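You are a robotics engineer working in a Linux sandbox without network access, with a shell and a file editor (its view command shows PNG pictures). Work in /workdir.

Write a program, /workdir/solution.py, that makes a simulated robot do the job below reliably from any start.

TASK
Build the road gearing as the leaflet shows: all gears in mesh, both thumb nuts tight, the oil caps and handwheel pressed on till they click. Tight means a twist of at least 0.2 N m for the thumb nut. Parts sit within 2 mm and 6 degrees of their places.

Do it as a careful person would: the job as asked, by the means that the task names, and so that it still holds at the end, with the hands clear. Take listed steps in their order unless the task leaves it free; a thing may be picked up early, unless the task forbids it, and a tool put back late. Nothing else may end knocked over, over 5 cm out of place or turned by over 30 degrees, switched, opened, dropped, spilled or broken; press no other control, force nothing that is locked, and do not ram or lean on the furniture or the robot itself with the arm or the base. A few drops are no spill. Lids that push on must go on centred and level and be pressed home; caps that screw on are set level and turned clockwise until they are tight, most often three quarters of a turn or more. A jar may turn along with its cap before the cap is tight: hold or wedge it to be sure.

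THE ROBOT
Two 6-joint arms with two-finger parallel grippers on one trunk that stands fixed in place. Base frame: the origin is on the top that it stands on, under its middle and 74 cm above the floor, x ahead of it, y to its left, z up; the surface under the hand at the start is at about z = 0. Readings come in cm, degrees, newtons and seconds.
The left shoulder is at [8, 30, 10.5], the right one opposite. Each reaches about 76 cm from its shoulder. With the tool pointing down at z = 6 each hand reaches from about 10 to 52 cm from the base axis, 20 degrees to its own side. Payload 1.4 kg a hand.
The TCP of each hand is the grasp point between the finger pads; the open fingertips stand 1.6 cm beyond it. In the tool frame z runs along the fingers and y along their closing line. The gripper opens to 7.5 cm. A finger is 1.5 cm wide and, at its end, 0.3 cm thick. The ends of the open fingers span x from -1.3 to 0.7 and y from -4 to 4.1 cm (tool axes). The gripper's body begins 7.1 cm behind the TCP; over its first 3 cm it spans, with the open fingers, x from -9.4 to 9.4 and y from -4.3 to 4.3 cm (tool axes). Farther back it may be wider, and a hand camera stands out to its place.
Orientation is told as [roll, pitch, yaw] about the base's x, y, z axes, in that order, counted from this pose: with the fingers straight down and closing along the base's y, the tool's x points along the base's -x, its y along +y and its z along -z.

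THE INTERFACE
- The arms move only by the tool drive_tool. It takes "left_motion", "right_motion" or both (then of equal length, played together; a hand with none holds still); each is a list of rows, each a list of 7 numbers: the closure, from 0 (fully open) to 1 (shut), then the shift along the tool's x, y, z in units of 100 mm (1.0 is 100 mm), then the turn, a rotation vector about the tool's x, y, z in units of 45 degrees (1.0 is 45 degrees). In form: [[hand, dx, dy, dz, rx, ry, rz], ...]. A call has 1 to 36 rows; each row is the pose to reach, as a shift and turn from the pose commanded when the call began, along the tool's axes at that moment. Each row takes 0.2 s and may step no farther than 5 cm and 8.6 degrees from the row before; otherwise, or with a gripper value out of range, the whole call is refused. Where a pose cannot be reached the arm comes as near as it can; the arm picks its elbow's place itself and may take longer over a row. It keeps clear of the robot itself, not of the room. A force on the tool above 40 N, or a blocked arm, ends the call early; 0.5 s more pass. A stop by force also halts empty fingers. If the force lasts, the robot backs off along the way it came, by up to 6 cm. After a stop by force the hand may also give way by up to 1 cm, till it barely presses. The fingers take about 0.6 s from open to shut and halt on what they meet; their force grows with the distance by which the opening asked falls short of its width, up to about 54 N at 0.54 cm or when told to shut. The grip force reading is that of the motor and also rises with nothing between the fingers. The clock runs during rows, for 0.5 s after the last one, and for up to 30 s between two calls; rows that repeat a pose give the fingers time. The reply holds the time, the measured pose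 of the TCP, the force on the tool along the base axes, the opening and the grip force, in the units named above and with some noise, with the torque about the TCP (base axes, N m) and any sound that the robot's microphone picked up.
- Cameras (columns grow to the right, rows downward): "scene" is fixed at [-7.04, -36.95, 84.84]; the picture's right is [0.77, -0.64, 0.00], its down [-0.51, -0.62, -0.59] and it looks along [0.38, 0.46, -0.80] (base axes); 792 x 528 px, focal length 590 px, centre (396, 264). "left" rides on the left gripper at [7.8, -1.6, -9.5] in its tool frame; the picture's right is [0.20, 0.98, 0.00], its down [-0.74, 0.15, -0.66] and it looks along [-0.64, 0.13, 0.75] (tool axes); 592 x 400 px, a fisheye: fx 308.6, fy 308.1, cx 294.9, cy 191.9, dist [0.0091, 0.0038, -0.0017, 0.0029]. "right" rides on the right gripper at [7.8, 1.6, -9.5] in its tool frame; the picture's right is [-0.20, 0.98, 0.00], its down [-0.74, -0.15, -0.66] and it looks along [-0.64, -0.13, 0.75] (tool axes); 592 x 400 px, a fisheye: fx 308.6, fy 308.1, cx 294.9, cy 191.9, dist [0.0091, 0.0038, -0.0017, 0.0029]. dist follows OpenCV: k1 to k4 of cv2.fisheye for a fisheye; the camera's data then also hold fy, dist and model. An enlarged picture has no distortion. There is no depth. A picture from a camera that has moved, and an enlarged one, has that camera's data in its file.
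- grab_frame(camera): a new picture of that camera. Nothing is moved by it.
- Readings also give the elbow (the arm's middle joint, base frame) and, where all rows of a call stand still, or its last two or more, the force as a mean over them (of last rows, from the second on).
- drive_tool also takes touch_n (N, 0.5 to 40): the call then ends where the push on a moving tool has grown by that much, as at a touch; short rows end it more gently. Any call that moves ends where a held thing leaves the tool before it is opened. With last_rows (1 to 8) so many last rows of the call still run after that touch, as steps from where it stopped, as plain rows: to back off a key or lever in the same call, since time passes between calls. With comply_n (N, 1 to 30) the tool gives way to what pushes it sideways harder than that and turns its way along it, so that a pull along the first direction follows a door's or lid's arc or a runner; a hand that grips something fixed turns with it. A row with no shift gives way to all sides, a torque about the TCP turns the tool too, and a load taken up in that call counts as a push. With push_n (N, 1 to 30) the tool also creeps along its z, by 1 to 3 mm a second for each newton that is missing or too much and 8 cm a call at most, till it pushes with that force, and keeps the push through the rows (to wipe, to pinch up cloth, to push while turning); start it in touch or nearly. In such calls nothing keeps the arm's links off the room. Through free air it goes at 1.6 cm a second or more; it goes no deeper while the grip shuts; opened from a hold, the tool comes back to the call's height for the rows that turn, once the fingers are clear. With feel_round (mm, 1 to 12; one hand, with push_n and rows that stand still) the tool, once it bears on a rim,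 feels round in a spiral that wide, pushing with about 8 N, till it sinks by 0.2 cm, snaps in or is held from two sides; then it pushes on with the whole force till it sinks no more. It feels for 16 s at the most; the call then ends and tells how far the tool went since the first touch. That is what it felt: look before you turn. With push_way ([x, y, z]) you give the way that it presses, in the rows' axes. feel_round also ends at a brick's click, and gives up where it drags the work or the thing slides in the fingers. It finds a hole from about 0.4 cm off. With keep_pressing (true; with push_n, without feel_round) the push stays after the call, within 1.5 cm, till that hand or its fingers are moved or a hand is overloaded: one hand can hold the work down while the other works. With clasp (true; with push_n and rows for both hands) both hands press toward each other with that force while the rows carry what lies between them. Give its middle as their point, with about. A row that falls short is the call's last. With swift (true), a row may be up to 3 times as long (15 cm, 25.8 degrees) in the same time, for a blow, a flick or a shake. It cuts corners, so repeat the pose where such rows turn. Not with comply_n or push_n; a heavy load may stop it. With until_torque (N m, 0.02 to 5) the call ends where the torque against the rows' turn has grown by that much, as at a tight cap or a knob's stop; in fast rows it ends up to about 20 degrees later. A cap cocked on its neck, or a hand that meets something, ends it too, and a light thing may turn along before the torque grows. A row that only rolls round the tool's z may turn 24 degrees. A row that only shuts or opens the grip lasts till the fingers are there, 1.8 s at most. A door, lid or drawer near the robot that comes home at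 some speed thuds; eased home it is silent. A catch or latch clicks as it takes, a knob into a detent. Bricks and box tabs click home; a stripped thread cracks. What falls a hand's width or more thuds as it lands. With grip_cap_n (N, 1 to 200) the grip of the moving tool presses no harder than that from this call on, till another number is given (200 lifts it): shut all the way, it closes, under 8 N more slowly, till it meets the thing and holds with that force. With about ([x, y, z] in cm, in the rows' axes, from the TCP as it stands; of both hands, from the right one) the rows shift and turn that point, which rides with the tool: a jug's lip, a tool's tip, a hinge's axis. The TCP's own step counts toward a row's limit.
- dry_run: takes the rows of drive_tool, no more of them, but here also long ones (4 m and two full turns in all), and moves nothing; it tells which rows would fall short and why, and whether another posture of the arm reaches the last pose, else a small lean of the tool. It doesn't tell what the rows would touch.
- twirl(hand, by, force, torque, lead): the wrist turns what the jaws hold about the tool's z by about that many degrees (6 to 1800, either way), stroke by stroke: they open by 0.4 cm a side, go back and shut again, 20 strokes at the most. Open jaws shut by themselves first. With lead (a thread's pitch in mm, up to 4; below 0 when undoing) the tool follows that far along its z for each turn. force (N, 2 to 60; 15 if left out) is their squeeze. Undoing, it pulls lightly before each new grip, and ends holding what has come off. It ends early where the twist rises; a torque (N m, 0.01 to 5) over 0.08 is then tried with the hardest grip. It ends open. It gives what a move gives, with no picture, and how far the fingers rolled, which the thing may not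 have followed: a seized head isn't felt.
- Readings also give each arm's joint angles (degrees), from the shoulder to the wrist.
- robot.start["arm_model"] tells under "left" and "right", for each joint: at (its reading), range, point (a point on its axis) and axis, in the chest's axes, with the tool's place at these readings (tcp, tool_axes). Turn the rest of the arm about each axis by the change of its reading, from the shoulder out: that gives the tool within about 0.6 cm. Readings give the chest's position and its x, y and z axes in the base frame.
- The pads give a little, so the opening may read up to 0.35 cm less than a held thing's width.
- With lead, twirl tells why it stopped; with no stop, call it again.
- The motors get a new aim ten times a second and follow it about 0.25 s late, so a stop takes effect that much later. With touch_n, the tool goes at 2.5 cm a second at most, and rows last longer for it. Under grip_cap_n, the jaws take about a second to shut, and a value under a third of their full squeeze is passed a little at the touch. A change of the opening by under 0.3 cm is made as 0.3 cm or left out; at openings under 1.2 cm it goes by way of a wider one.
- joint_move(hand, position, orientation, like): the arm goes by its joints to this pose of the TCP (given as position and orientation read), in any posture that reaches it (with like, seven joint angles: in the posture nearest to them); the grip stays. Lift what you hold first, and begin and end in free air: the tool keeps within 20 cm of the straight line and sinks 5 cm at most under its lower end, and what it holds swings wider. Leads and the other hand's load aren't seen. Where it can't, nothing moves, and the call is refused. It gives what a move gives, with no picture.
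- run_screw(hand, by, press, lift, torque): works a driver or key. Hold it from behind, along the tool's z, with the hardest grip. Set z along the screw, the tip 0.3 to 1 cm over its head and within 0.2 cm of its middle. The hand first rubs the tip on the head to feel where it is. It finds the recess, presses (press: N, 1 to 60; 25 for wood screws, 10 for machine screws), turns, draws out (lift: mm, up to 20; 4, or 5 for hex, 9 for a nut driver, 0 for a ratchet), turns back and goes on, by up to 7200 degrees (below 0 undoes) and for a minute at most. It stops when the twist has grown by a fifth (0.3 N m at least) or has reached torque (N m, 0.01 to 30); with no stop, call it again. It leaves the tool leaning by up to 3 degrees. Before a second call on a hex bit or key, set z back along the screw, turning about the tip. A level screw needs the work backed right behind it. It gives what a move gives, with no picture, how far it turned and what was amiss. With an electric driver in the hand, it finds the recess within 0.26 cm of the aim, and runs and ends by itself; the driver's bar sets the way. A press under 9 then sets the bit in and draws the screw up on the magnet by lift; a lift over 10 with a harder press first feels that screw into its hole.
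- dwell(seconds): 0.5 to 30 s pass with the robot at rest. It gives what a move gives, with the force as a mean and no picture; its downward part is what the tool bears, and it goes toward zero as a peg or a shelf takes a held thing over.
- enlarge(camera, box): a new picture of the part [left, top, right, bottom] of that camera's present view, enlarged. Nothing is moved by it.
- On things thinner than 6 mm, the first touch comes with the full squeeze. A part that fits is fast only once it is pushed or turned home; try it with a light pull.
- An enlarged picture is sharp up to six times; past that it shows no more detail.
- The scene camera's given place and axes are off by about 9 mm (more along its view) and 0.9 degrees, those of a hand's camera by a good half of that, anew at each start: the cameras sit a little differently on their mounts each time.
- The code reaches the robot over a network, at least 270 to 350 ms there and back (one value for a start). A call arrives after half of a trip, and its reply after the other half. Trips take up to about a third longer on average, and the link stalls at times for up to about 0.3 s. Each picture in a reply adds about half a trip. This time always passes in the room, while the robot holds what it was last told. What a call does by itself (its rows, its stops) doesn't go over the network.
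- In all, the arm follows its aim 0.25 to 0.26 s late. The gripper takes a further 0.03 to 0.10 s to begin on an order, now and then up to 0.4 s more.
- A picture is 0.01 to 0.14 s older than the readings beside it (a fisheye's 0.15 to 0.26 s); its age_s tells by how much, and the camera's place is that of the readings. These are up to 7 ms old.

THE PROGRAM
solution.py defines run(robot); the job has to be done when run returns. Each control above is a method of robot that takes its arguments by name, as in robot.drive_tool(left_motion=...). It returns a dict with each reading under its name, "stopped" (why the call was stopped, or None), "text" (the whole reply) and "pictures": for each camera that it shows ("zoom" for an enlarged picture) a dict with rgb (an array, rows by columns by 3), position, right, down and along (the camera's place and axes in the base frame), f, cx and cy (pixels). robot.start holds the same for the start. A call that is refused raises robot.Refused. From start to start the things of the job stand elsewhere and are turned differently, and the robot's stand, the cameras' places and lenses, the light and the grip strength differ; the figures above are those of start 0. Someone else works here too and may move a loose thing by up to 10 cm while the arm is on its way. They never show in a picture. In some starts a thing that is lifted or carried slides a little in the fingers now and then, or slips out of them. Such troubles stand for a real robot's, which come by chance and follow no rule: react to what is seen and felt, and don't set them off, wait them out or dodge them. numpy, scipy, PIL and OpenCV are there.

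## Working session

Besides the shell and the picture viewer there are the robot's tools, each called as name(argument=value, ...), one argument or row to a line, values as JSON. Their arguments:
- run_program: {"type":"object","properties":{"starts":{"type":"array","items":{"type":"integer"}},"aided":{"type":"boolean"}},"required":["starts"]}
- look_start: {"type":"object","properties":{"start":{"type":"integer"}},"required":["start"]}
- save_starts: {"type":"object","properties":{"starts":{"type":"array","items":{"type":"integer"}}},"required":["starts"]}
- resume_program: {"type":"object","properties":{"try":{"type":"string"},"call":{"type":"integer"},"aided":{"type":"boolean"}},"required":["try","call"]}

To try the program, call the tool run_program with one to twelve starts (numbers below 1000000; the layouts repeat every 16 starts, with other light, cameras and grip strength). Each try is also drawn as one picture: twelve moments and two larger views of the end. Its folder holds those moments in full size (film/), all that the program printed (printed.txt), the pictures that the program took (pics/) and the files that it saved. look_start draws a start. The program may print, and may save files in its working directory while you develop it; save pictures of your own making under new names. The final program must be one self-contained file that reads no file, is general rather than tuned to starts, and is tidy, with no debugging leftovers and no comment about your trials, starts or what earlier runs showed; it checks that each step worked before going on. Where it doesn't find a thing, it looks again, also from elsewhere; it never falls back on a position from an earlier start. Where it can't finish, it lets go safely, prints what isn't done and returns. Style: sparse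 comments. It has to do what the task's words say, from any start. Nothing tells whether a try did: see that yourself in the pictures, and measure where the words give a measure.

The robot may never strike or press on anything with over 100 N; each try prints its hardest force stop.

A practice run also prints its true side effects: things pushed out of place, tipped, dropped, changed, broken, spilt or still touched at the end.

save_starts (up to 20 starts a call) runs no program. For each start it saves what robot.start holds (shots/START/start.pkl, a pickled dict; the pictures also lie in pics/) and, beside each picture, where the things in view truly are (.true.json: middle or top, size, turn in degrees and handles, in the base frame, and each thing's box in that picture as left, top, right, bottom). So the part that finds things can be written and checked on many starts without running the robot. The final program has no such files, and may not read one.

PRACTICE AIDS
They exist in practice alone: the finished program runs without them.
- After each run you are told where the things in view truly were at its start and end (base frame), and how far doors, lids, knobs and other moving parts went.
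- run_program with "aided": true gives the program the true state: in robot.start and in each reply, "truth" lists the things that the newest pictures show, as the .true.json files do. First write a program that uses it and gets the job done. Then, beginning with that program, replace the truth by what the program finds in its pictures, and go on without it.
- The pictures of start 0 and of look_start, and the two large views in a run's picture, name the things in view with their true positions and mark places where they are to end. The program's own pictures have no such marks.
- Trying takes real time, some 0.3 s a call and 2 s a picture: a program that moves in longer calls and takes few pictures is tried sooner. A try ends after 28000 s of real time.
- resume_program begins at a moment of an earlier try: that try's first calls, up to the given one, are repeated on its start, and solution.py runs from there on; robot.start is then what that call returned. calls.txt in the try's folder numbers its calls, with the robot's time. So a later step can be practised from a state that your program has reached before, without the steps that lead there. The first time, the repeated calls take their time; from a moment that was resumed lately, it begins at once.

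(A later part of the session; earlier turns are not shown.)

View /workdir/v/a.png

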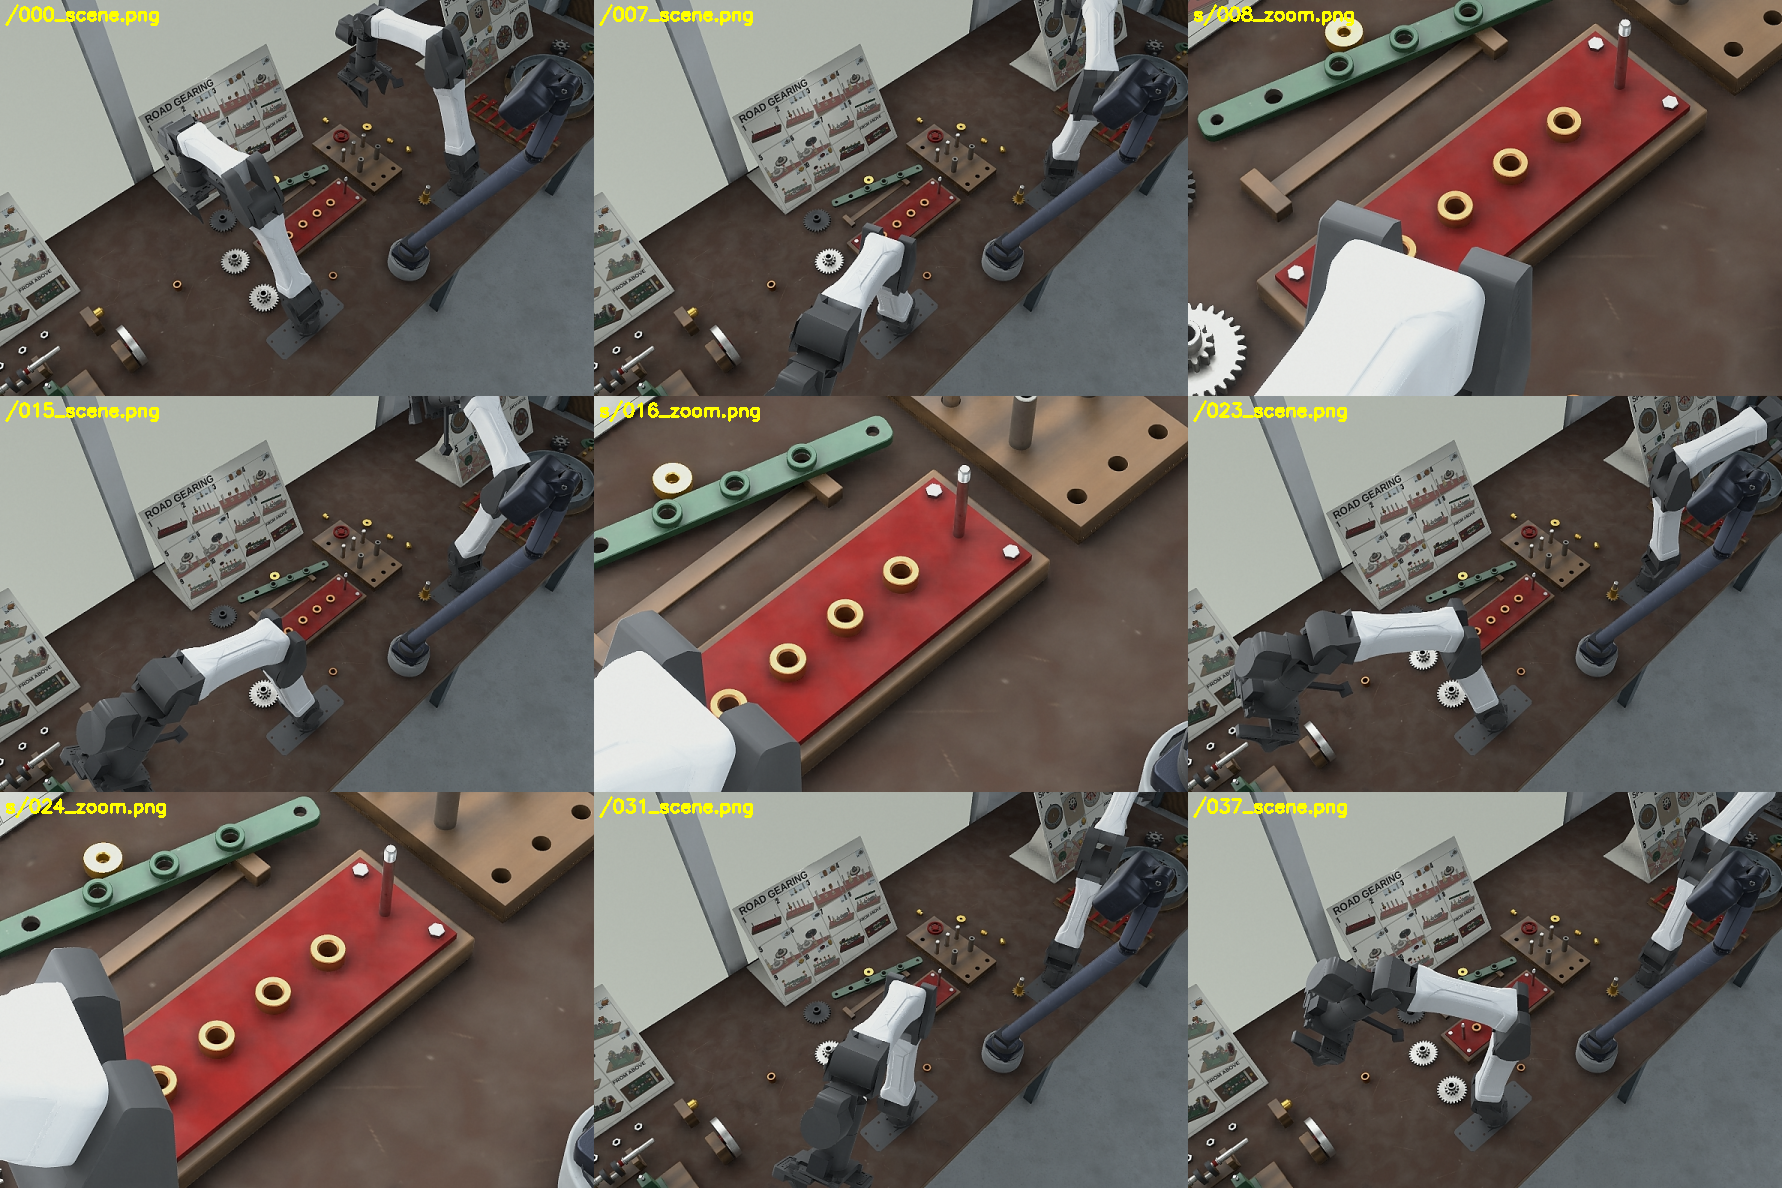

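```bash
cd /workdir && wc -l src/*.py exp/devlib.py && ls
```

```text
   126 src/10_math.py
    44 src/20_kin.py
    96 src/25_solid.py
   204 src/30_view.py
    52 src/40_bed.py
   227 src/45_parts.py
   270 src/50_arm.py
   197 src/55_plan.py
    77 src/57_chart.py
   307 src/58_bench.py
   171 src/59_stray.py
   683 src/60_hands.py
   353 src/70_job.py
    48 src/base0.py
    62 src/cam.py
    56 src/kin0.py
    59 exp/devlib.py
  3032 total
__pycache__
bak
dev.py
dev0.py
e1
e5
exp
lg
lt
mk
pics
py
runs
shots
show
solution.py
src
start0
tools.py
v
```

```bash
cd /workdir && cat src/70_job.py
```

```text
# ---------------------------------------------------------------- the job

THREAD_START, THREAD_LEAD, TIGHT = 9.3, 0.125, 0.3
FINGERTIP = np.array([0.03, 0.0, TIP])


def leaflet_seats():
    """The seats in the leaflet's order."""
    return ([Seat(PINION, BUSH_Y[0], 2.06, 3.6)] + [Seat(AXLE, y, 2.0, 3.6) for y in BUSH_Y[1:]]
            + [Seat(SHORT, BUSH_Y[2], 3.6, 8.5), Seat(TALL, BUSH_Y[3], 3.6, 8.5)]
            + [Seat(kind, y, z, 8.5) for kind, y, z in zip((DOUBLE, DOUBLE, FINAL), BUSH_Y[1:], (3.6, 4.6, 5.6))]
            + [Seat(PILLAR, y, 2.6, STUD_TOP) for y in STUD_Y] + [Seat(BRIDGE, 0.0, 7.8, 10.15)]
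            + [Seat(NUT, y, THREAD_START, STUD_TOP) for y in STUD_Y]
            + [Seat(WHEEL, BUSH_Y[0], 9.3, 10.2)] + [Seat(CAP, y, 8.73, 9.28) for y in BUSH_Y[1:]])


def about_seat(seat, G, turn, z):
    """Tool poses for the grasp G on a seat's part, turned and at the height z."""
    return pose(spin(EZ, turn), np.multiply.outer(z, EZ) + seat.y * EY) @ G


class Job(Hands):
    """Builds the gearing seat by seat."""

    def __init__(self, robot):
        super().__init__(robot)
        self.seats, self.tooth = leaflet_seats(), 0.0

    def loose(self, kind):
        return [p for p in self.parts if p.kind is kind and not p.seat]

    def laden(self):
        return next((arm for arm in self.arms if arm.load), None)

    def complete(self, seat):
        troubles = 0
        for _ in range(40):
            try:
                if self.laden():
                    self.put_away(self.laden())
                elif seat.part is None:
                    self.advance(seat)
                elif seat.kind is NUT:
                    self.screw(seat)
                elif seat.kind in (WHEEL, CAP):
                    self.press(seat)
                else:
                    seat.done = True
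            except (Trouble, ValueError, self.robot.Refused) as why:
                log('TROUBLE', why, '' if isinstance(why, Trouble) else traceback.format_exc())
                troubles += 3 if seat.kind in self.missing() and 'found' in str(why) else 1
                self.recover(seat)
                if troubles >= 12:
                    raise Trouble(str(why)) from why
            if seat.done:
                for arm in self.arms:
                    arm.shunned, arm.caution = [], CAUTION
                return
        raise Trouble(f'the {seat.kind.name} could not be brought to its place')

    def advance(self, seat):
        """Makes one move toward filling a seat."""
        kind, parts, lost, self.lost = seat.kind, self.loose(seat.kind), self.lost, None
        unsure = [p for p in parts if (lies(kind, p.T) or p.tumbled) and not p.sure]
        if not parts and kind not in self.missing():
            self.tell_apart(kind)
        elif not parts or lost in self.missing():
            self.search(lost if parts else kind)
            if kind in self.missing() and not self.loose(kind):
                raise Trouble(f'the {kind.name} is not to be found')
            for part in self.loose(kind):
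                if np.allclose(part.T, seat.T):
                    self.confirm(self.active(), seat, part)
        elif unsure:
            self.inspect(unsure[0])
        else:
            plan = self.plan(parts, seat)
            if plan is None:
                self.forget(parts[0])
                raise Trouble(f'there is no way to take the {kind.name}')
            log('MOUNT' if plan.seat else 'RELAY', plan.part.kind.name, seat.y, plan.arm.name, 'cost', plan.cost, 'from', plan.part.centre, 'to', plan.goal[:3, 3], 'slant', np.arccos(-np.array([plan.pick[2, 2], plan.place[2, 2]]).clip(-1, 1)) / DEG, 't', self.robot.t)
            if not self.fetch(plan):
                return
            if plan.seat:
                self.insert(plan)
            else:
                self.set_down(plan.arm, plan.goal, plan.place)

    def tell_apart(self, kind):
        """Looks which of its too many look-alikes is a part of this kind."""
        doubles = self.loose(RIVAL[kind])
        for double in doubles:
            double.sure = False
            self.inspect(double)
            if self.loose(kind):
                return
        self.forget(doubles[-1])
        self.last_seen[kind] = self.last_seen[RIVAL[kind]]
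        raise Trouble(f'the {kind.name} cannot be told from the {RIVAL[kind].name}')

    def insert(self, plan):
        """Puts the load into its seat."""
        arm, part, seat, like = plan.arm, plan.part, plan.seat, plan.place
        kind, up = seat.kind, seat.entry - seat.z
        points = [[0, y, 0] for y in STUD_Y] if kind is BRIDGE else [[0, 0, 0]]
        mate = (12 * (-np.pi / 2 - self.tooth) - np.pi) / 28 + np.pi / 2 if kind in (DOUBLE, FINAL) else None
        if kind is NUT:
            G = inv(seat.T) @ like
            start, end = self.stroke(arm, seat, G, (0.0, up + 1.5))
            like = about_seat(seat, G, start, seat.z)
        self.go(arm, arm.inverse(shifted(like, (up + 1.5) * EZ)))
        arm.clicked = False
        for attempt in range(10 if slanted(like) else 5):
            self.sight(arm)
            made_out = self.study_hold(arm)
            T = self.aimed(arm, seat.T, like, mate)
            if not made_out or not room(arm, arm.inverse(T)[None], self.solid(), arm.gap)[0] > -0.35:
                raise Trouble(f'the {kind.name} has shifted too far in the fingers')
            if slanted(like) and attempt > 1:
                T = shifted(T, 0.06 * attempt ** 0.5 * ring(2.4 * attempt))
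            if self.line_up(arm, shifted(T, (up + 0.35) * EZ), apply(arm.hold, points)):
                if self.start_thread(arm, seat, T, start - end, attempt) if kind is NUT else self.engage(arm, seat, T, attempt):
                    break
            arm.move(shifted(T, max(up + 0.9, (arm.T - T)[2, 3] + 0.5) * EZ), pace=1.0, learn=0)
        else:
            raise Trouble(f'the {kind.name} does not go on')
        self.let_go(arm, seat.T @ pose(spin(EZ, heading((arm.T @ arm.hold)[:3, 0]))), up + 1.5)
        self.confirm(arm, seat, part)
        seat.done = arm.clicked and kind in (WHEEL, CAP)

    def engage(self, arm, seat, T, attempt):
        """Lowers the load into its seat, wiggling it where it catches. True if it got there."""
        up = seat.entry - seat.z
        within = min(0.67 * up, 0.42)
        if slanted(T):
            off = self.peck(arm, shifted(T, up * EZ))
            if off[2] > -min(0.3 * up, 0.45) or norm(off[:2]) > 0.3 - 0.3 * off[2]:
                return False
            T = shifted(T, off * [1, 1, 0])
        left = self.lower(arm, T, within)
        for radius in (0.25 + 0.05 * attempt, 0.35 + 0.05 * attempt):
            if within < left < up + 0.5:
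                self.wiggle(arm, shifted(T, (left - 0.35) * EZ), radius)
                left = self.lower(arm, T, within)
        if left <= within and up < 2:
            # The hand may also have sunk because the part gave way in the fingers.
            self.study_hold(arm)
            off = (arm.T @ arm.hold - seat.T)[:3, 3]
            return norm(off[:2]) < 0.5 and off[2] < within + 0.35
        return left <= within

    def peck(self, arm, T):
        """Pushes the load plumb down at T, where a slanted hand would else slide off. Gives how far from there it ends."""
        arm.sink(shifted(T, -0.2 * EZ), 0.25, learn=0)
        log('  touch', ((arm.T - T) @ arm.hold)[:3, 3], arm.get('contact_force'))
        arm.lean(arm.read_joints(arm.command), arm.hold[:3, 3], np.minimum(np.arange(1, 9) * 0.45, 2.7))
        log('  peck', ((arm.T - T) @ arm.hold)[:3, 3], arm.get('contact_force'))
        return ((arm.T - T) @ arm.hold)[:3, 3]

    def confirm(self, arm, seat, part):
        """Looks whether a part sits in its seat. One that doesn't counts as loose again."""
        kind, seat.part, part.seat = seat.kind, None, None
        for again in (False, True):
            if again:
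                arm = self.stand_over(part.centre, 24 if kind is BRIDGE else 16, shun=[(arm.T @ arm.mount())[:3, 3]])
            self.open_wide(arm)
            self.sight(arm)
            view = self.close_view(arm, kind, part.T, 1.5)
            blocked = self.blocker(view, part)
            fit = locate(view, kind, part.T, [0.2, 0.2, 1.0 if again else 0.6, 0, 0, 0], [0.08, 0.08, 0.5, 0.04, 0.04, 0.003], blocked)
            off, tilt = fit.T[:3, 3] - seat.T[:3, 3], angle_between(fit.T[:3, 2], EZ)
            note('placed', view, kind, fit)
            log('  placed', off, 'tilt', tilt / DEG, fit.score)
            if fit.score > kind.likely and norm(off[:2]) < 0.35 and (-0.9 if kind is NUT else -0.4) < off[2] < 0.35 and tilt * max(kind.extent, 4) < 0.45:
                break
        else:
            if fit.score <= kind.likely and kind.extent < 2:
                fit = locate(view, kind, part.T, [0.6, 0.6, 0.8, 0.45, 0.45, 0], [0.4, 0.4, 0.6, 0.3, 0.3, 0.003], blocked, effort=5000)
                note('cocked', view, kind, fit)
            part.T, part.sure = fit.T, False
            if fit.score <= kind.likely:
                self.forget(part)
            raise Trouble(f'the {kind.name} is not in its place')
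        seat.part, part.seat, part.tumbled = part, seat, False
        part.T = seat.T if kind is BRIDGE else seat.T @ pose(spin(EZ, heading(fit.T[:3, 0])), (kind is NUT) * off[2] * EZ)
        if kind in (PINION, DOUBLE):
            self.tooth = heading(fit.T[:3, 0]) + (tooth_phase(view, fit.T, kind, kind.wheels[1], blocked)[0] if kind is DOUBLE else 0)
        return arm, fit.T

    def stroke(self, arm, seat, G, lifts):
        """The turns between which an arm can go farthest round a nut with the grasp G, clockwise."""
        turns = around(72)
        poses = about_seat(seat, G, turns, np.full(72, seat.z - 0.7 * (seat.part is not None)))
        free = reach_costs(arm, poses, self.solid(seat.part), np.full(72, 3.7), lifts) < np.inf
        steady = np.abs(np.diff(arm.inverse(poses), axis=0, append=arm.inverse(poses[:1]))).max(1) < 20 * DEG
        runs = [np.cumprod(np.roll(free & np.roll(free, -1) & steady, -k)).sum() for k in range(72)]
        if not max(runs):
            raise Trouble(f'the {arm.name} hand cannot turn the {seat.kind.name}')
        return turns[np.argmax(runs)] + min(max(runs), 48) * turns[1], turns[np.argmax(runs)]

    def start_thread(self, arm, seat, T, by, attempt):
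        """Sets the nut on its stud and turns it. True if the thread then holds against a light pull."""
        G = inv(seat.T) @ T
        self.lower(arm, T, 0.0, (5,))
        if attempt:
            self.wiggle(arm, shifted(arm.T, -0.3 * EZ), 0.15 + 0.05 * attempt)
        z = (arm.T @ arm.hold)[2, 3]
        arm.trace(about_seat(seat, G, np.linspace(0, -by, 100), np.full(100, min(z, seat.z + 0.1) - 0.3)), pace=2, learn=0, rest=2)
        before = arm.T
        arm.move(shifted(before, 0.8 * EZ), pace=0.4, learn=0, rest=2)
        risen = (arm.T - before)[2, 3]
        log('  thread', z, (before @ arm.hold)[:3, 3] - seat.T[:3, 3], 'risen', risen, arm.get('contact_force'))
        if risen < 0.3:
            arm.move(before, pace=0.4, learn=0)
        else:
            arm.trace(about_seat(seat, G, np.linspace(-by, 0, 100), np.full(100, seat.entry + 0.8)), pace=2)
        return risen < 0.3

    def screw(self, seat):
        """Runs a nut down its stud stroke by stroke, and tightens it."""
        part, grasps, options = seat.part, grasps_of(NUT), []
        for arm, k in itertools.product(self.arms, np.flatnonzero((np.abs(grasps.pitch) <= 24) & (grasps.cost == 0))):
            with contextlib.suppress(Trouble):
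                start, end = self.stroke(arm, seat, grasps.G[k], (0.0, 0.7, 3.5))
                options.append((start - end - abs(grasps.pitch[k]) * 2 * DEG, arm, grasps.G[k], start, end))
        if not options:
            raise Trouble('no hand can turn the thumb nut')
        _, arm, G, start, end = max(options, key=lambda o: o[0])
        log('SCREW', arm.name, (start - end) / DEG, 'slant', np.arccos(min(-G[2, 2], 1)) / DEG, 't', self.robot.t)
        arm.opening = 3.7
        self.go(arm, arm.inverse(about_seat(seat, G, (start + end) / 2, part.T[2, 3] + 2.8)))
        self.sight(arm)
        z, middle, tight = part.T[2, 3], (start + end) / 2, False

        def swing(to, pace=2, sunk=0.0, **options):
            """Turns the tool about the stud. Gives why it stopped, if it did, and the turn that it has then."""
            def turn():
                return middle + wrap(heading((arm.T @ inv(G))[:3, 0]) - middle)
            return arm.trace(about_seat(seat, G, np.linspace(turn(), to, 100), np.full(100, z - sunk)), pace, **options), turn()
        arm.move(about_seat(seat, G, middle, z), pace=1.0, touch_n=8)
        for _ in range(int(12 * 2 * np.pi / (start - end))):
            swing(start)
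            arm.grip(0, 30)
            if abs(arm.gap - NUT.width(1)) > 0.4:
                break
            stopped, turn = swing(end, sunk=0.15, learn=0, until_torque=0.15, rest=2)
            z = max(z - THREAD_LEAD * (start - turn) / (2 * np.pi), 8.6)
            log('  stroke', (start - turn) / DEG, z, (arm.T @ inv(G))[:3, 3] - [0, seat.y, 0], 'F', arm.get('contact_force'), 'M', arm.get('moment'))
            arm.grip(3.7)
            if stopped:
                swing(middle + 15 * DEG)
                tight = self.tighten(arm, about_seat(seat, G, middle + 15 * DEG, z), seat)
            if tight:
                break
        arm.grip(3.7)
        arm.lift(3.0)
        part.T = pose(p=[0, seat.y, z])
        self.confirm(arm, seat, part)
        seat.done = tight and part.T[2, 3] < 8.85

    def tighten(self, arm, T, seat):
        """Twists a nut with the hardest grip from the tool pose T on. True if it takes the torque of a tight one."""
        def swing(a, b, **options):
            arm.trace(turned(T, seat.y * EY, EZ, -np.linspace(a, b, 30) * DEG), 0.3, learn=0, **options)
        arm.grip(0, 200)
        peak = 0.0
        for turn in range(4, 36, 4):
            swing(turn - 4, turn, rest=3)
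            peak = max(peak, arm.get('moment')[2])
            log('  tighten', arm.get('moment'), arm.get('finger_force'))
            if peak > TIGHT + 0.07:
                break
        swing(turn, turn - 2)
        arm.grip(3.7)
        return peak > TIGHT

    def press(self, seat):
        """Pushes a part home with the fingertips, harder and harder till it clicks."""
        part, options = seat.part, []
        A = grid(around(24), np.arange(-12, 13, 6) * DEG, np.array([-8, 0, 8]) * DEG)
        R = spin(EZ, A[:, 0]) @ spin(EY, A[:, 1]) @ spin(EX, A[:, 2]) @ DOWN
        poses = pose(R, apply(seat.T, seat.kind.height * EZ) - R @ FINGERTIP)
        for arm in self.arms:
            cost = reach_costs(arm, poses, self.solid(part), np.full(len(R), 0.5), (0.0, 2.5))
            for k in np.flatnonzero(cost < np.inf):
                q = arm.inverse(poses[k])
                strain = arm.strain(q, FINGERTIP, -30 * EZ)
                if arm.slack(q + strain) > 3 * DEG:
                    options.append((cost[k] + (norm(strain) + norm(A[k, 1:]) ** 2 / (8 * DEG)) / (8 * DEG), arm, poses[k]))
        if not options:
            raise Trouble(f'no hand can press on the {seat.kind.name}')
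        cost, arm, T = min(options, key=lambda o: o[0])
        log('PRESS', seat.kind.name, arm.name, cost, 't', self.robot.t)
        arm.opening = 3.0
        self.go(arm, arm.inverse(shifted(T, 2.5 * EZ)))
        self.sight(arm)
        arm.grip(0.5, 60)
        arm.approach(shifted(T, 0.5 * EZ), FINGERTIP, 0.08)
        arm.sink(shifted(T, -0.2 * EZ), 0.3, learn=0, rest=2)
        q, arm.clicked = arm.read_joints(arm.command), False
        for force in range(4, 37, 4):
            stopped = arm.lean(q, FINGERTIP, [force - 3, force - 2, force - 1, force, force, force])
            off = apply(arm.T, FINGERTIP) - apply(T, FINGERTIP)
            log('  lean', force, off, arm.get('contact_force'), arm.clicked)
            if stopped or arm.clicked or norm(off[:2]) > 0.5:
                break
        if not stopped:
            arm.lean(q, FINGERTIP, np.linspace(force, 0, 8))
        arm.move(shifted(T, 2.5 * EZ), learn=0)
        seat.presses += force == 36
        self.confirm(arm, seat, part)
        seat.done = arm.clicked or seat.presses == 2

    def recover(self, seat):
        """Gets the hands free and clear after a step that went wrong."""
        for arm in self.arms:
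            with contextlib.suppress(Trouble, ValueError, self.robot.Refused):
                part, arm.load = arm.load, None
                if part:
                    arm.grip(0)
                    part.T = arm.T @ arm.hold
                if part and arm.gap > arm.held_gap - 0.5:
                    arm.load = part
                elif arm.opening == 0:
                    arm.grip(arm.gap + 1.2)
                self.rise(arm)
                if arm.load:
                    continue
                if part and part.kind is seat.kind and norm(part.T[:2, 3] - seat.T[:2, 3]) < 1:
                    part.T = seat.T
                    self.confirm(arm, seat, part)
                elif part:
                    self.forget(part)

    def build(self):
        try:
            if self.cells is None:
                self.survey()
            for seat in self.seats:
                if not seat.done:
                    self.complete(seat)
        except (Trouble, ValueError, self.robot.Refused) as why:
            log('FAILED', traceback.format_exc())
            print(f'Stopped, as {why}. Not done:', ', '.join(seat.kind.name for seat in self.seats if not seat.done))
        for arm in self.arms * 3:
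            with contextlib.suppress(Trouble, ValueError, self.robot.Refused):
                if arm.load:
                    self.put_away(arm)
                self.park(arm)


def run(robot):
    Job(robot).build()
```

```bash
cd /workdir && sed -n 1,330p src/60_hands.py
```

```text
# ---------------------------------------------------------------- moving about and looking

class Lookout(Bench):
    """Moves the arms clear of all things, and looks with their cameras."""

    def other(self, arm):
        return self.arms[arm is self.arms[0]]

    def stance(self, arm, swing=48, bends=(-12, 78, 62)):
        return np.array([np.sign(arm.root[1, 3]) * swing, *bends, 0, 0]) * DEG

    def park(self, arm):
        if np.abs(arm.q - self.stance(arm)).max() > 3 * DEG:
            self.go(arm, self.stance(arm), make_way=False)

    def go(self, arm, q, margin=1.3, make_way=True):
        other = self.other(arm)
        if make_way:
            self.park(other)
        stops = find_route(arm, q, self.solid() + arm_solid(other).widened(1.2), margin)
        arm.shunned.append(q)
        if stops is None:
            raise Trouble(f'there is no clear way for the {arm.name} arm')
        arm.travel(stops, 3.0 if arm.load else 4.0)
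        arm.shunned.pop()

    @contextlib.contextmanager
    def arms_aside(self, rank=0):
        """Swings the parked arms to where they hide least from the scene camera, or to a stance of that rank."""
        view = View(self.robot.start['pictures']['scene'])
        uv = view.project(grid(np.arange(2, 58, 2), np.arange(-46, 48, 2), [1]))
        for arm in self.arms:
            stances = [self.stance(arm, swing, bends) for bends in ((-12, 78, 62), (12, 52, 65)) for swing in (48, 22, 70, 90, 115)]
            hidden = [view.sample(uv, view.cover(arm_solid(arm, q).at(inv(arm.station))))[view.inside(uv)].mean() for q in stances]
            arm.travel([stances[np.argsort(hidden + 0.003 * np.arange(len(stances)))[rank]]])
        try:
            yield
        finally:
            for arm in self.arms:
                arm.travel([self.stance(arm)])

    def survey(self):
        """Gets to know the bench and the arms."""
        for arm in self.arms:
            arm.travel([arm.inverse(tool_pose(arm.T[:3, 3] + [-8, 0, 3], 0, -5 * DEG)), self.stance(arm)])
        for rank in (0, 2, 4, 6, 8, 1, 3):
            with self.arms_aside(rank):
                if self.find_station():
                    self.find_leaflet()
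                    self.explore(self.scene_view(), self.scene_view)
                    break
        else:
            raise Trouble('the bed is not to be seen')
        self.set_fence(PINION.height)
        for arm in self.arms:
            self.calibrate(arm)
        self.mind_each_other()
        for _ in range(3):
            if self.block is None:
                self.search(AXLE)
        self.look_round()
        self.set_fence(PINION.height)
        spots, doubtful = self.patches(['yellow', 'bright', 'grey', 'red']), self.surplus()
        self.parts = [p for p in self.parts if p not in doubtful]
        for target in itertools.takewhile(lambda _: self.missing(), itertools.chain([p.centre for p in doubtful], self.blind_spots())):
            self.explore_at(target)
        self.oddities = [P for P in spots if self.things().distance(P) > 1.5]
        self.set_fence()

    def mind_each_other(self):
        for arm, other in (self.arms, self.arms[::-1]):
            arm.beside = arm_solid(other, self.stance(other)).widened(1.5)

    def set_fence(self, height=0.0):
        """Keeps the arms over the area that the job's own things take up, and above that height."""
        station = self.arms[0].station
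        P = apply(inv(station), [np.zeros(3), *(p.centre for p in self.parts)])
        far, left, right = max(P[:, 0].max() + 10, 66), max(P[:, 1].max() + 10, 55), min(P[:, 1].min() - 10, -55)
        walls = [slab([far + 20, 0, 40], [20, 150, 40]), slab([40, left + 20, 11], [60, 20, 11]), slab([40, right - 20, 11], [60, 20, 11])]
        self.fence = Solid(walls + ([slab([40, 0, 0], [40, 60, height])] if height else [])).at(station)

    def calibrate(self, arm):
        """Looks at the bed from several postures to learn where the hand truly is."""
        s = scatter(4000)
        poses = tool_pose(s[:, :3] * [10.5, 22, 3.2] + [-2.5, 0, 16.7], s[:, 3] * np.pi, s[:, 4] * 35 * DEG)
        uv = arm.first.pixels(apply(inv(poses @ arm.mount()), grid([-4, 4], [-14, 0, 14], [PLATE[2]])))
        Q = arm.inverse(poses[(arm.first.inside(uv, 15) & (uv[..., 1] < 0.58 * arm.first.h)).sum(1) >= 5])
        Q = Q[arm.slack(Q) > 3 * DEG]
        Q = Q[(room(arm, Q, self.solid(), FULL_GAP) > 2.5) & (self_room(arm, Q, FULL_GAP) > 3)]
        tried, views = [], []
        while len(arm.sightings) < 7 and len(tried) < min(14, len(Q)):
            novelty = np.min([norm(Q - q) for q in tried], 0) if tried else -norm(Q - np.median(Q, 0))
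            tried.append(Q[novelty.argmax()])
            with contextlib.suppress(Trouble):
                self.go(arm, tried[-1], 3.0)
                views.append(arm.picture())
                arm.localise(views[-1])
                note('calibrate', views[-1])
        if len(arm.sightings) < 3:
            raise Trouble(f'the {arm.name} hand could not make out the bed')
        arm.sight_fingers(views)
        arm.calibrate()
        log('calibrated', arm.name, len(tried), arm.mount_seen is not None, arm.error[:6] / DEG, arm.error[6:9], arm.error[12:])

    def stand_over(self, target, distance, shun=()):
        """Brings a hand's camera to look down on the target; with shun, aslant and from elsewhere than these places."""
        A = grid(around(24), np.arange(-45, 46, 15) * DEG, np.arange(-30, 31, 15) * DEG, [1, 1.35])
        R, options = spin(EZ, A[:, 0]) @ spin(EY, A[:, 1]) @ spin(EX, A[:, 2]) @ DOWN, []
        for arm in self.arms:
            poses = pose(R, target) @ pose(p=-apply(arm.mount(), distance * A[:, 3:] * unit([0, -0.3, 1])))
            eye, Q = apply(poses, arm.mount()[:3, 3]), arm.inverse(poses)
            cost = reach_costs(arm, poses, self.solid().widened(1.0), np.full(len(R), FULL_GAP), (0.0, -1.0)) + 2 * A[:, 3]
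            cost += 8 * (1 - unit(eye - target)[:, 2]) + 0.4 * np.abs(Q - arm.q).max(1) + 0.5 * (arm is not self.active())
            for place in shun:
                cost += 5 * (norm(eye - place) < 0.5 * distance) + 4 * (unit(eye - target)[:, 2] > 0.96) / len(shun)
            options += [(cost[k], arm, Q[k]) for k in np.argsort(cost)[:4] if cost[k] < np.inf]
        for _, arm, q in sorted(options, key=lambda o: o[0]):
            with contextlib.suppress(Trouble):
                arm.opening = FULL_GAP
                self.go(arm, q)
                return arm
        raise Trouble('no hand can look there')

    def active(self):
        return max(self.arms, key=lambda arm: np.abs(arm.q - self.stance(arm)).max())

    def explore_at(self, target):
        """Explores the table round the target with a hand's camera."""
        def masked(view):
            if view is not None:
                limbs = Solid(arm_solid(arm).slabs[:2])
                view.hidden = view.cover(limbs + arm_solid(self.other(arm)) + sum(map(stand_solid, self.arms), Solid([])), 4)
                return arm.shade(view)
        with contextlib.suppress(Trouble):
            arm = self.stand_over(target, 25)
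            view = masked(arm.picture())
            note('explore', view)
            self.explore(view, lambda X, margin: masked(arm.zoom(X.mean(0), norm(X - X.mean(0)).max() + margin)))

    def blind_spots(self, near=None):
        """One by one, places where the table has still not been seen bare."""
        P = self.cells
        weight = self.in_range(P) * np.exp(-(norm(P) / 35) ** 2 if near is None else -norm(P - near) / 12)
        for _ in range(14):
            known = self.furniture + self.things() + sum(map(stand_solid, self.arms), Solid([]))
            unseen = swell(~self.bare & (known.distance(P + 0.2 * EZ, 1.0) > 0.3), -2) * weight
            hope = cv2.GaussianBlur(np.float32(np.sqrt(cv2.GaussianBlur(unseen, (0, 0), 6))), (0, 0), 8) * (unseen > 0)
            if hope.max() <= 0:
                return
            target = P.reshape(-1, 3)[hope.argmax()]
            weight = weight * np.where(norm(P - target) < 6, 0.02, 1)
            log('sweep', target, [kind.name for kind in self.missing()])
            yield target

    def look_round(self):
        """Explores the whole table anew with the scene camera."""
        for arm in self.arms:
            self.park(arm)
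        self.bare = None
        with self.arms_aside():
            self.explore(self.scene_view(), self.scene_view)

    def patches(self, colours):
        """The places where the last chart shows these colours."""
        return [self.landing(self.charted.view.T[:3, 3], (X.min(0) + X.max(0)) / 2) for X in self.charted.blobs(colours)]

    def search(self, kind):
        """Looks for a kind of part that is not where it was thought to be, first round that place."""
        near, budget = self.last_seen.get(kind), 10
        for target in itertools.chain([] if near is None else [near], [None], self.blind_spots(near)):
            known, self.charted = list(self.parts), None
            if target is None:
                self.look_round()
            else:
                self.explore_at(target)
            doubtful = [p for p in self.parts if p not in known or p in self.surplus()]
            for spot in itertools.islice(self.suspects(kind, doubtful, near), min(budget, 6 if target is None else 2)):
                budget -= 1
                if self.examine(kind, spot, [p for p in doubtful if norm(p.centre - spot) < 4]):
                    return
            if kind not in self.missing():
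                return

    def suspects(self, kind, doubtful, near):
        """One by one, the places not yet examined where a part may lie that was last seen near, or never."""
        if kind is BRIDGE or self.block is None or self.charted is None:
            return
        spots = self.patches(kind.colours + ['bright'] * (kind is not WHEEL))
        if near is None:
            spots.sort(key=lambda P: norm(P) + 30 * (self.furniture.distance(P) < 1))
        else:
            spots += [self.landing(P + 30 * EZ, P) for P in [near, *grid([0], [-10, 0, 10], [0])][:1 if self.charted.view.arm else 4]]
            spots.sort(key=lambda P: norm((P - near)[:2]) + 30 * any(norm(P - old) < 2 for old in self.oddities))
        alike = sorted((p for p in doubtful if set(p.kind.colours) & set(kind.colours)), key=lambda p: p.kind is not kind)
        for spot in [p.centre for p in alike] + spots:
            if all(norm(spot - P) > 3.5 for P in self.combed.setdefault(kind, [])):
                self.combed[kind].append(spot)
                yield spot

    def examine(self, kind, target, guesses):
        """Looks for a part round the target from three sides. If it is there, however it lies, it replaces the guesses."""
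        views = []
        for _ in range(3):
            with contextlib.suppress(Trouble):
                arm = self.stand_over(target, 16 + kind.extent, [view.T[:3, 3] for view in views])
                self.sight(arm)
                views += [arm.shade(view) for view in [arm.zoom(target, kind.extent + 5)] if view]
        known, self.parts = self.parts, [p for p in self.parts if p not in guesses]
        hunt = Hunt(self, views, kind, target, 5, self.homes.get(kind, ()))
        found = hunt.findings([p.T for p in guesses if p.kind is kind]) if views else []
        merit, T = found[0] if found else (0, np.eye(4))
        [note('hunt', view, kind, Fit(T, None, 0, 0, merit)) for view in views]
        if merit < 0.66 or self.was_refuted(kind, T) and merit < 0.85:
            log('EXAMINE', kind.name, target, 'nothing', merit)
            self.parts = known
            return False
        T, level = hunt.settled(T)
        log('EXAMINE', kind.name, target, 'found', merit, apply(T, kind.middle), 'tilt', np.arccos(T[2, 2].clip(-1, 1)) / DEG, level)
        self.parts += [p for p in guesses if p.kind is not kind and kind.solid.at(T).distance(p.centre) > 0.7]
        self.parts.append(Part(kind, T, sure=True, tumbled=not level))
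        self.combed[kind] = []
        return True

    def sight(self, arm):
        """Corrects the arm's pose by the bed, and by the bridge too once that is mounted."""
        view = arm.shade(arm.picture())
        bridge, hand = next((p for p in self.parts if p.kind is BRIDGE and p.seat), None), view.hidden
        if bridge:
            view.hidden = hand | view.cover(self.things(), 2)
        doubt = arm.localise(view) + np.diag([0.04] * 3 + [0.002] * 3) ** 2
        if bridge:
            view.hidden = hand
            fit = refine(view, bridge.T, view.T, doubt, outline_of(BRIDGE, view, self.blocker(view, bridge)), [4, 3, 2, 1.5], noise=0.7)
            log('  bridge', fit.count, fit.support)
            if fit.count > 30 and fit.support > 0.4:
                arm.seen_at(view, bridge.T @ inv(fit.T) @ view.T)
        log('  sight', arm.fix[:3, 3], rotvec(arm.fix[:3, :3]) / DEG)
        note('sight', view)

    def close_view(self, arm, kind, T, margin):
        view = arm.picture() if kind is BRIDGE else arm.zoom(apply(T, kind.middle), kind.extent + margin)
        if view is None:
            raise Trouble(f'the {kind.name} is out of view')
        return view

    def recheck(self, arm, part, unsure=False):
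        """Measures a loose part from close by; one that isn't there is forgotten."""
        view = self.close_view(arm, part.kind, part.T, 2.5)
        kinds = [part.kind] + [RIVAL[k] for k in [part.kind] if k in RIVAL and not part.sure]
        blocked = self.blocker(view, part)
        fits = [self.fit_loose(view, kind, part.T, (1.0, 0.35), blocked, unsure) for kind in kinds]
        best = int(np.argmax([fit.score - 0.03 * k for k, fit in enumerate(fits)]))
        kind, fit = kinds[best], fits[best]
        if kind is not BRIDGE and (part.tumbled or fit.score < 0.45):
            aslant = self.fit_tumbled(view, kind, part.T, blocked)
            log('  aslant', aslant.score, angle_between(aslant.T[:3, 2], part.T[:3, 2]) / DEG)
            if part.tumbled or aslant.score > max(fit.score + 0.12, 0.45):
                fit, part.tumbled = aslant, True
        T = fit.T
        note('look', view, kind, fit)
        log('  look', [fit.score for fit in fits], apply(T, kind.middle) - part.centre)
        if fit.score < (0.3 if self.was_refuted(kind, T) else kind.likely):
            self.refuted.append(Part(part.kind, part.T))
            self.forget(part)
            raise Trouble(f'the {kind.name} is not where it was')
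        if not is_long(kind, T) and not part.tumbled:
            # The part rests at a known height, so it is the hand that is too high or low.
            slip = (part.T - T)[2, 3] * EZ
            T = shifted(T, slip)
            arm.seen_at(view, shifted(view.T, slip))
        part.kind, part.T, part.sure = kind, T, part.sure or not part.tumbled
        return view

    def forget(self, part):
        self.parts.remove(part)
        self.last_seen[part.kind], self.lost = part.centre * [1, 1, 0], part.kind

    def inspect(self, part):
        """Looks at a loose part from above, where it shows how it lies."""
        if part.tumbled:
            if not self.examine(part.kind, part.centre, [part]):
                self.forget(part)
            return
        arm = self.stand_over(part.centre, 24 if part.kind is BRIDGE else 16)
        view = self.recheck(arm, part, True)
        if part.kind.extent > 3:
            part.T = touch_down(part.kind, part.T, view.T[:3, 3] - part.centre, self.ground(part))


# ---------------------------------------------------------------- taking and putting

@dataclass
class Way:
    """How an arm can hold a part at pose T: for each grasp a cost and the tool's pose."""
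    arm: Arm
    T: np.ndarray
    cost: np.ndarray
    poses: np.ndarray
    spare: float


@dataclass
class Plan:
    """One grasp that takes a part from the pose start to goal, which is a seat's or a spare place on the table."""
    arm: Arm
    part: Part
    start: np.ndarray
    goal: np.ndarray
    width: float
    pick: np.ndarray
    place: np.ndarray
    cost: float
    hold: np.ndarray
    opening: float
    seat: Seat = None


def slanted(T):
    return T[2, 2] > -np.cos(32 * DEG)


def hover_lift(kind, T, poses, least):
    return np.maximum(apply(T, kind.skin)[:, 2].max() + 1.4 - apply(poses, TIP * EZ)[..., 2], least)


def equivalents(kind, T):
    """The same pose with the upper end on top (either, if it lies) and x in the plumb plane through the axis."""
    if kind is BRIDGE:
        return [T]
    ends = [T, T @ pose(spin(EX, np.pi), kind.height * EZ)][:1 + kind.two_ended]
```

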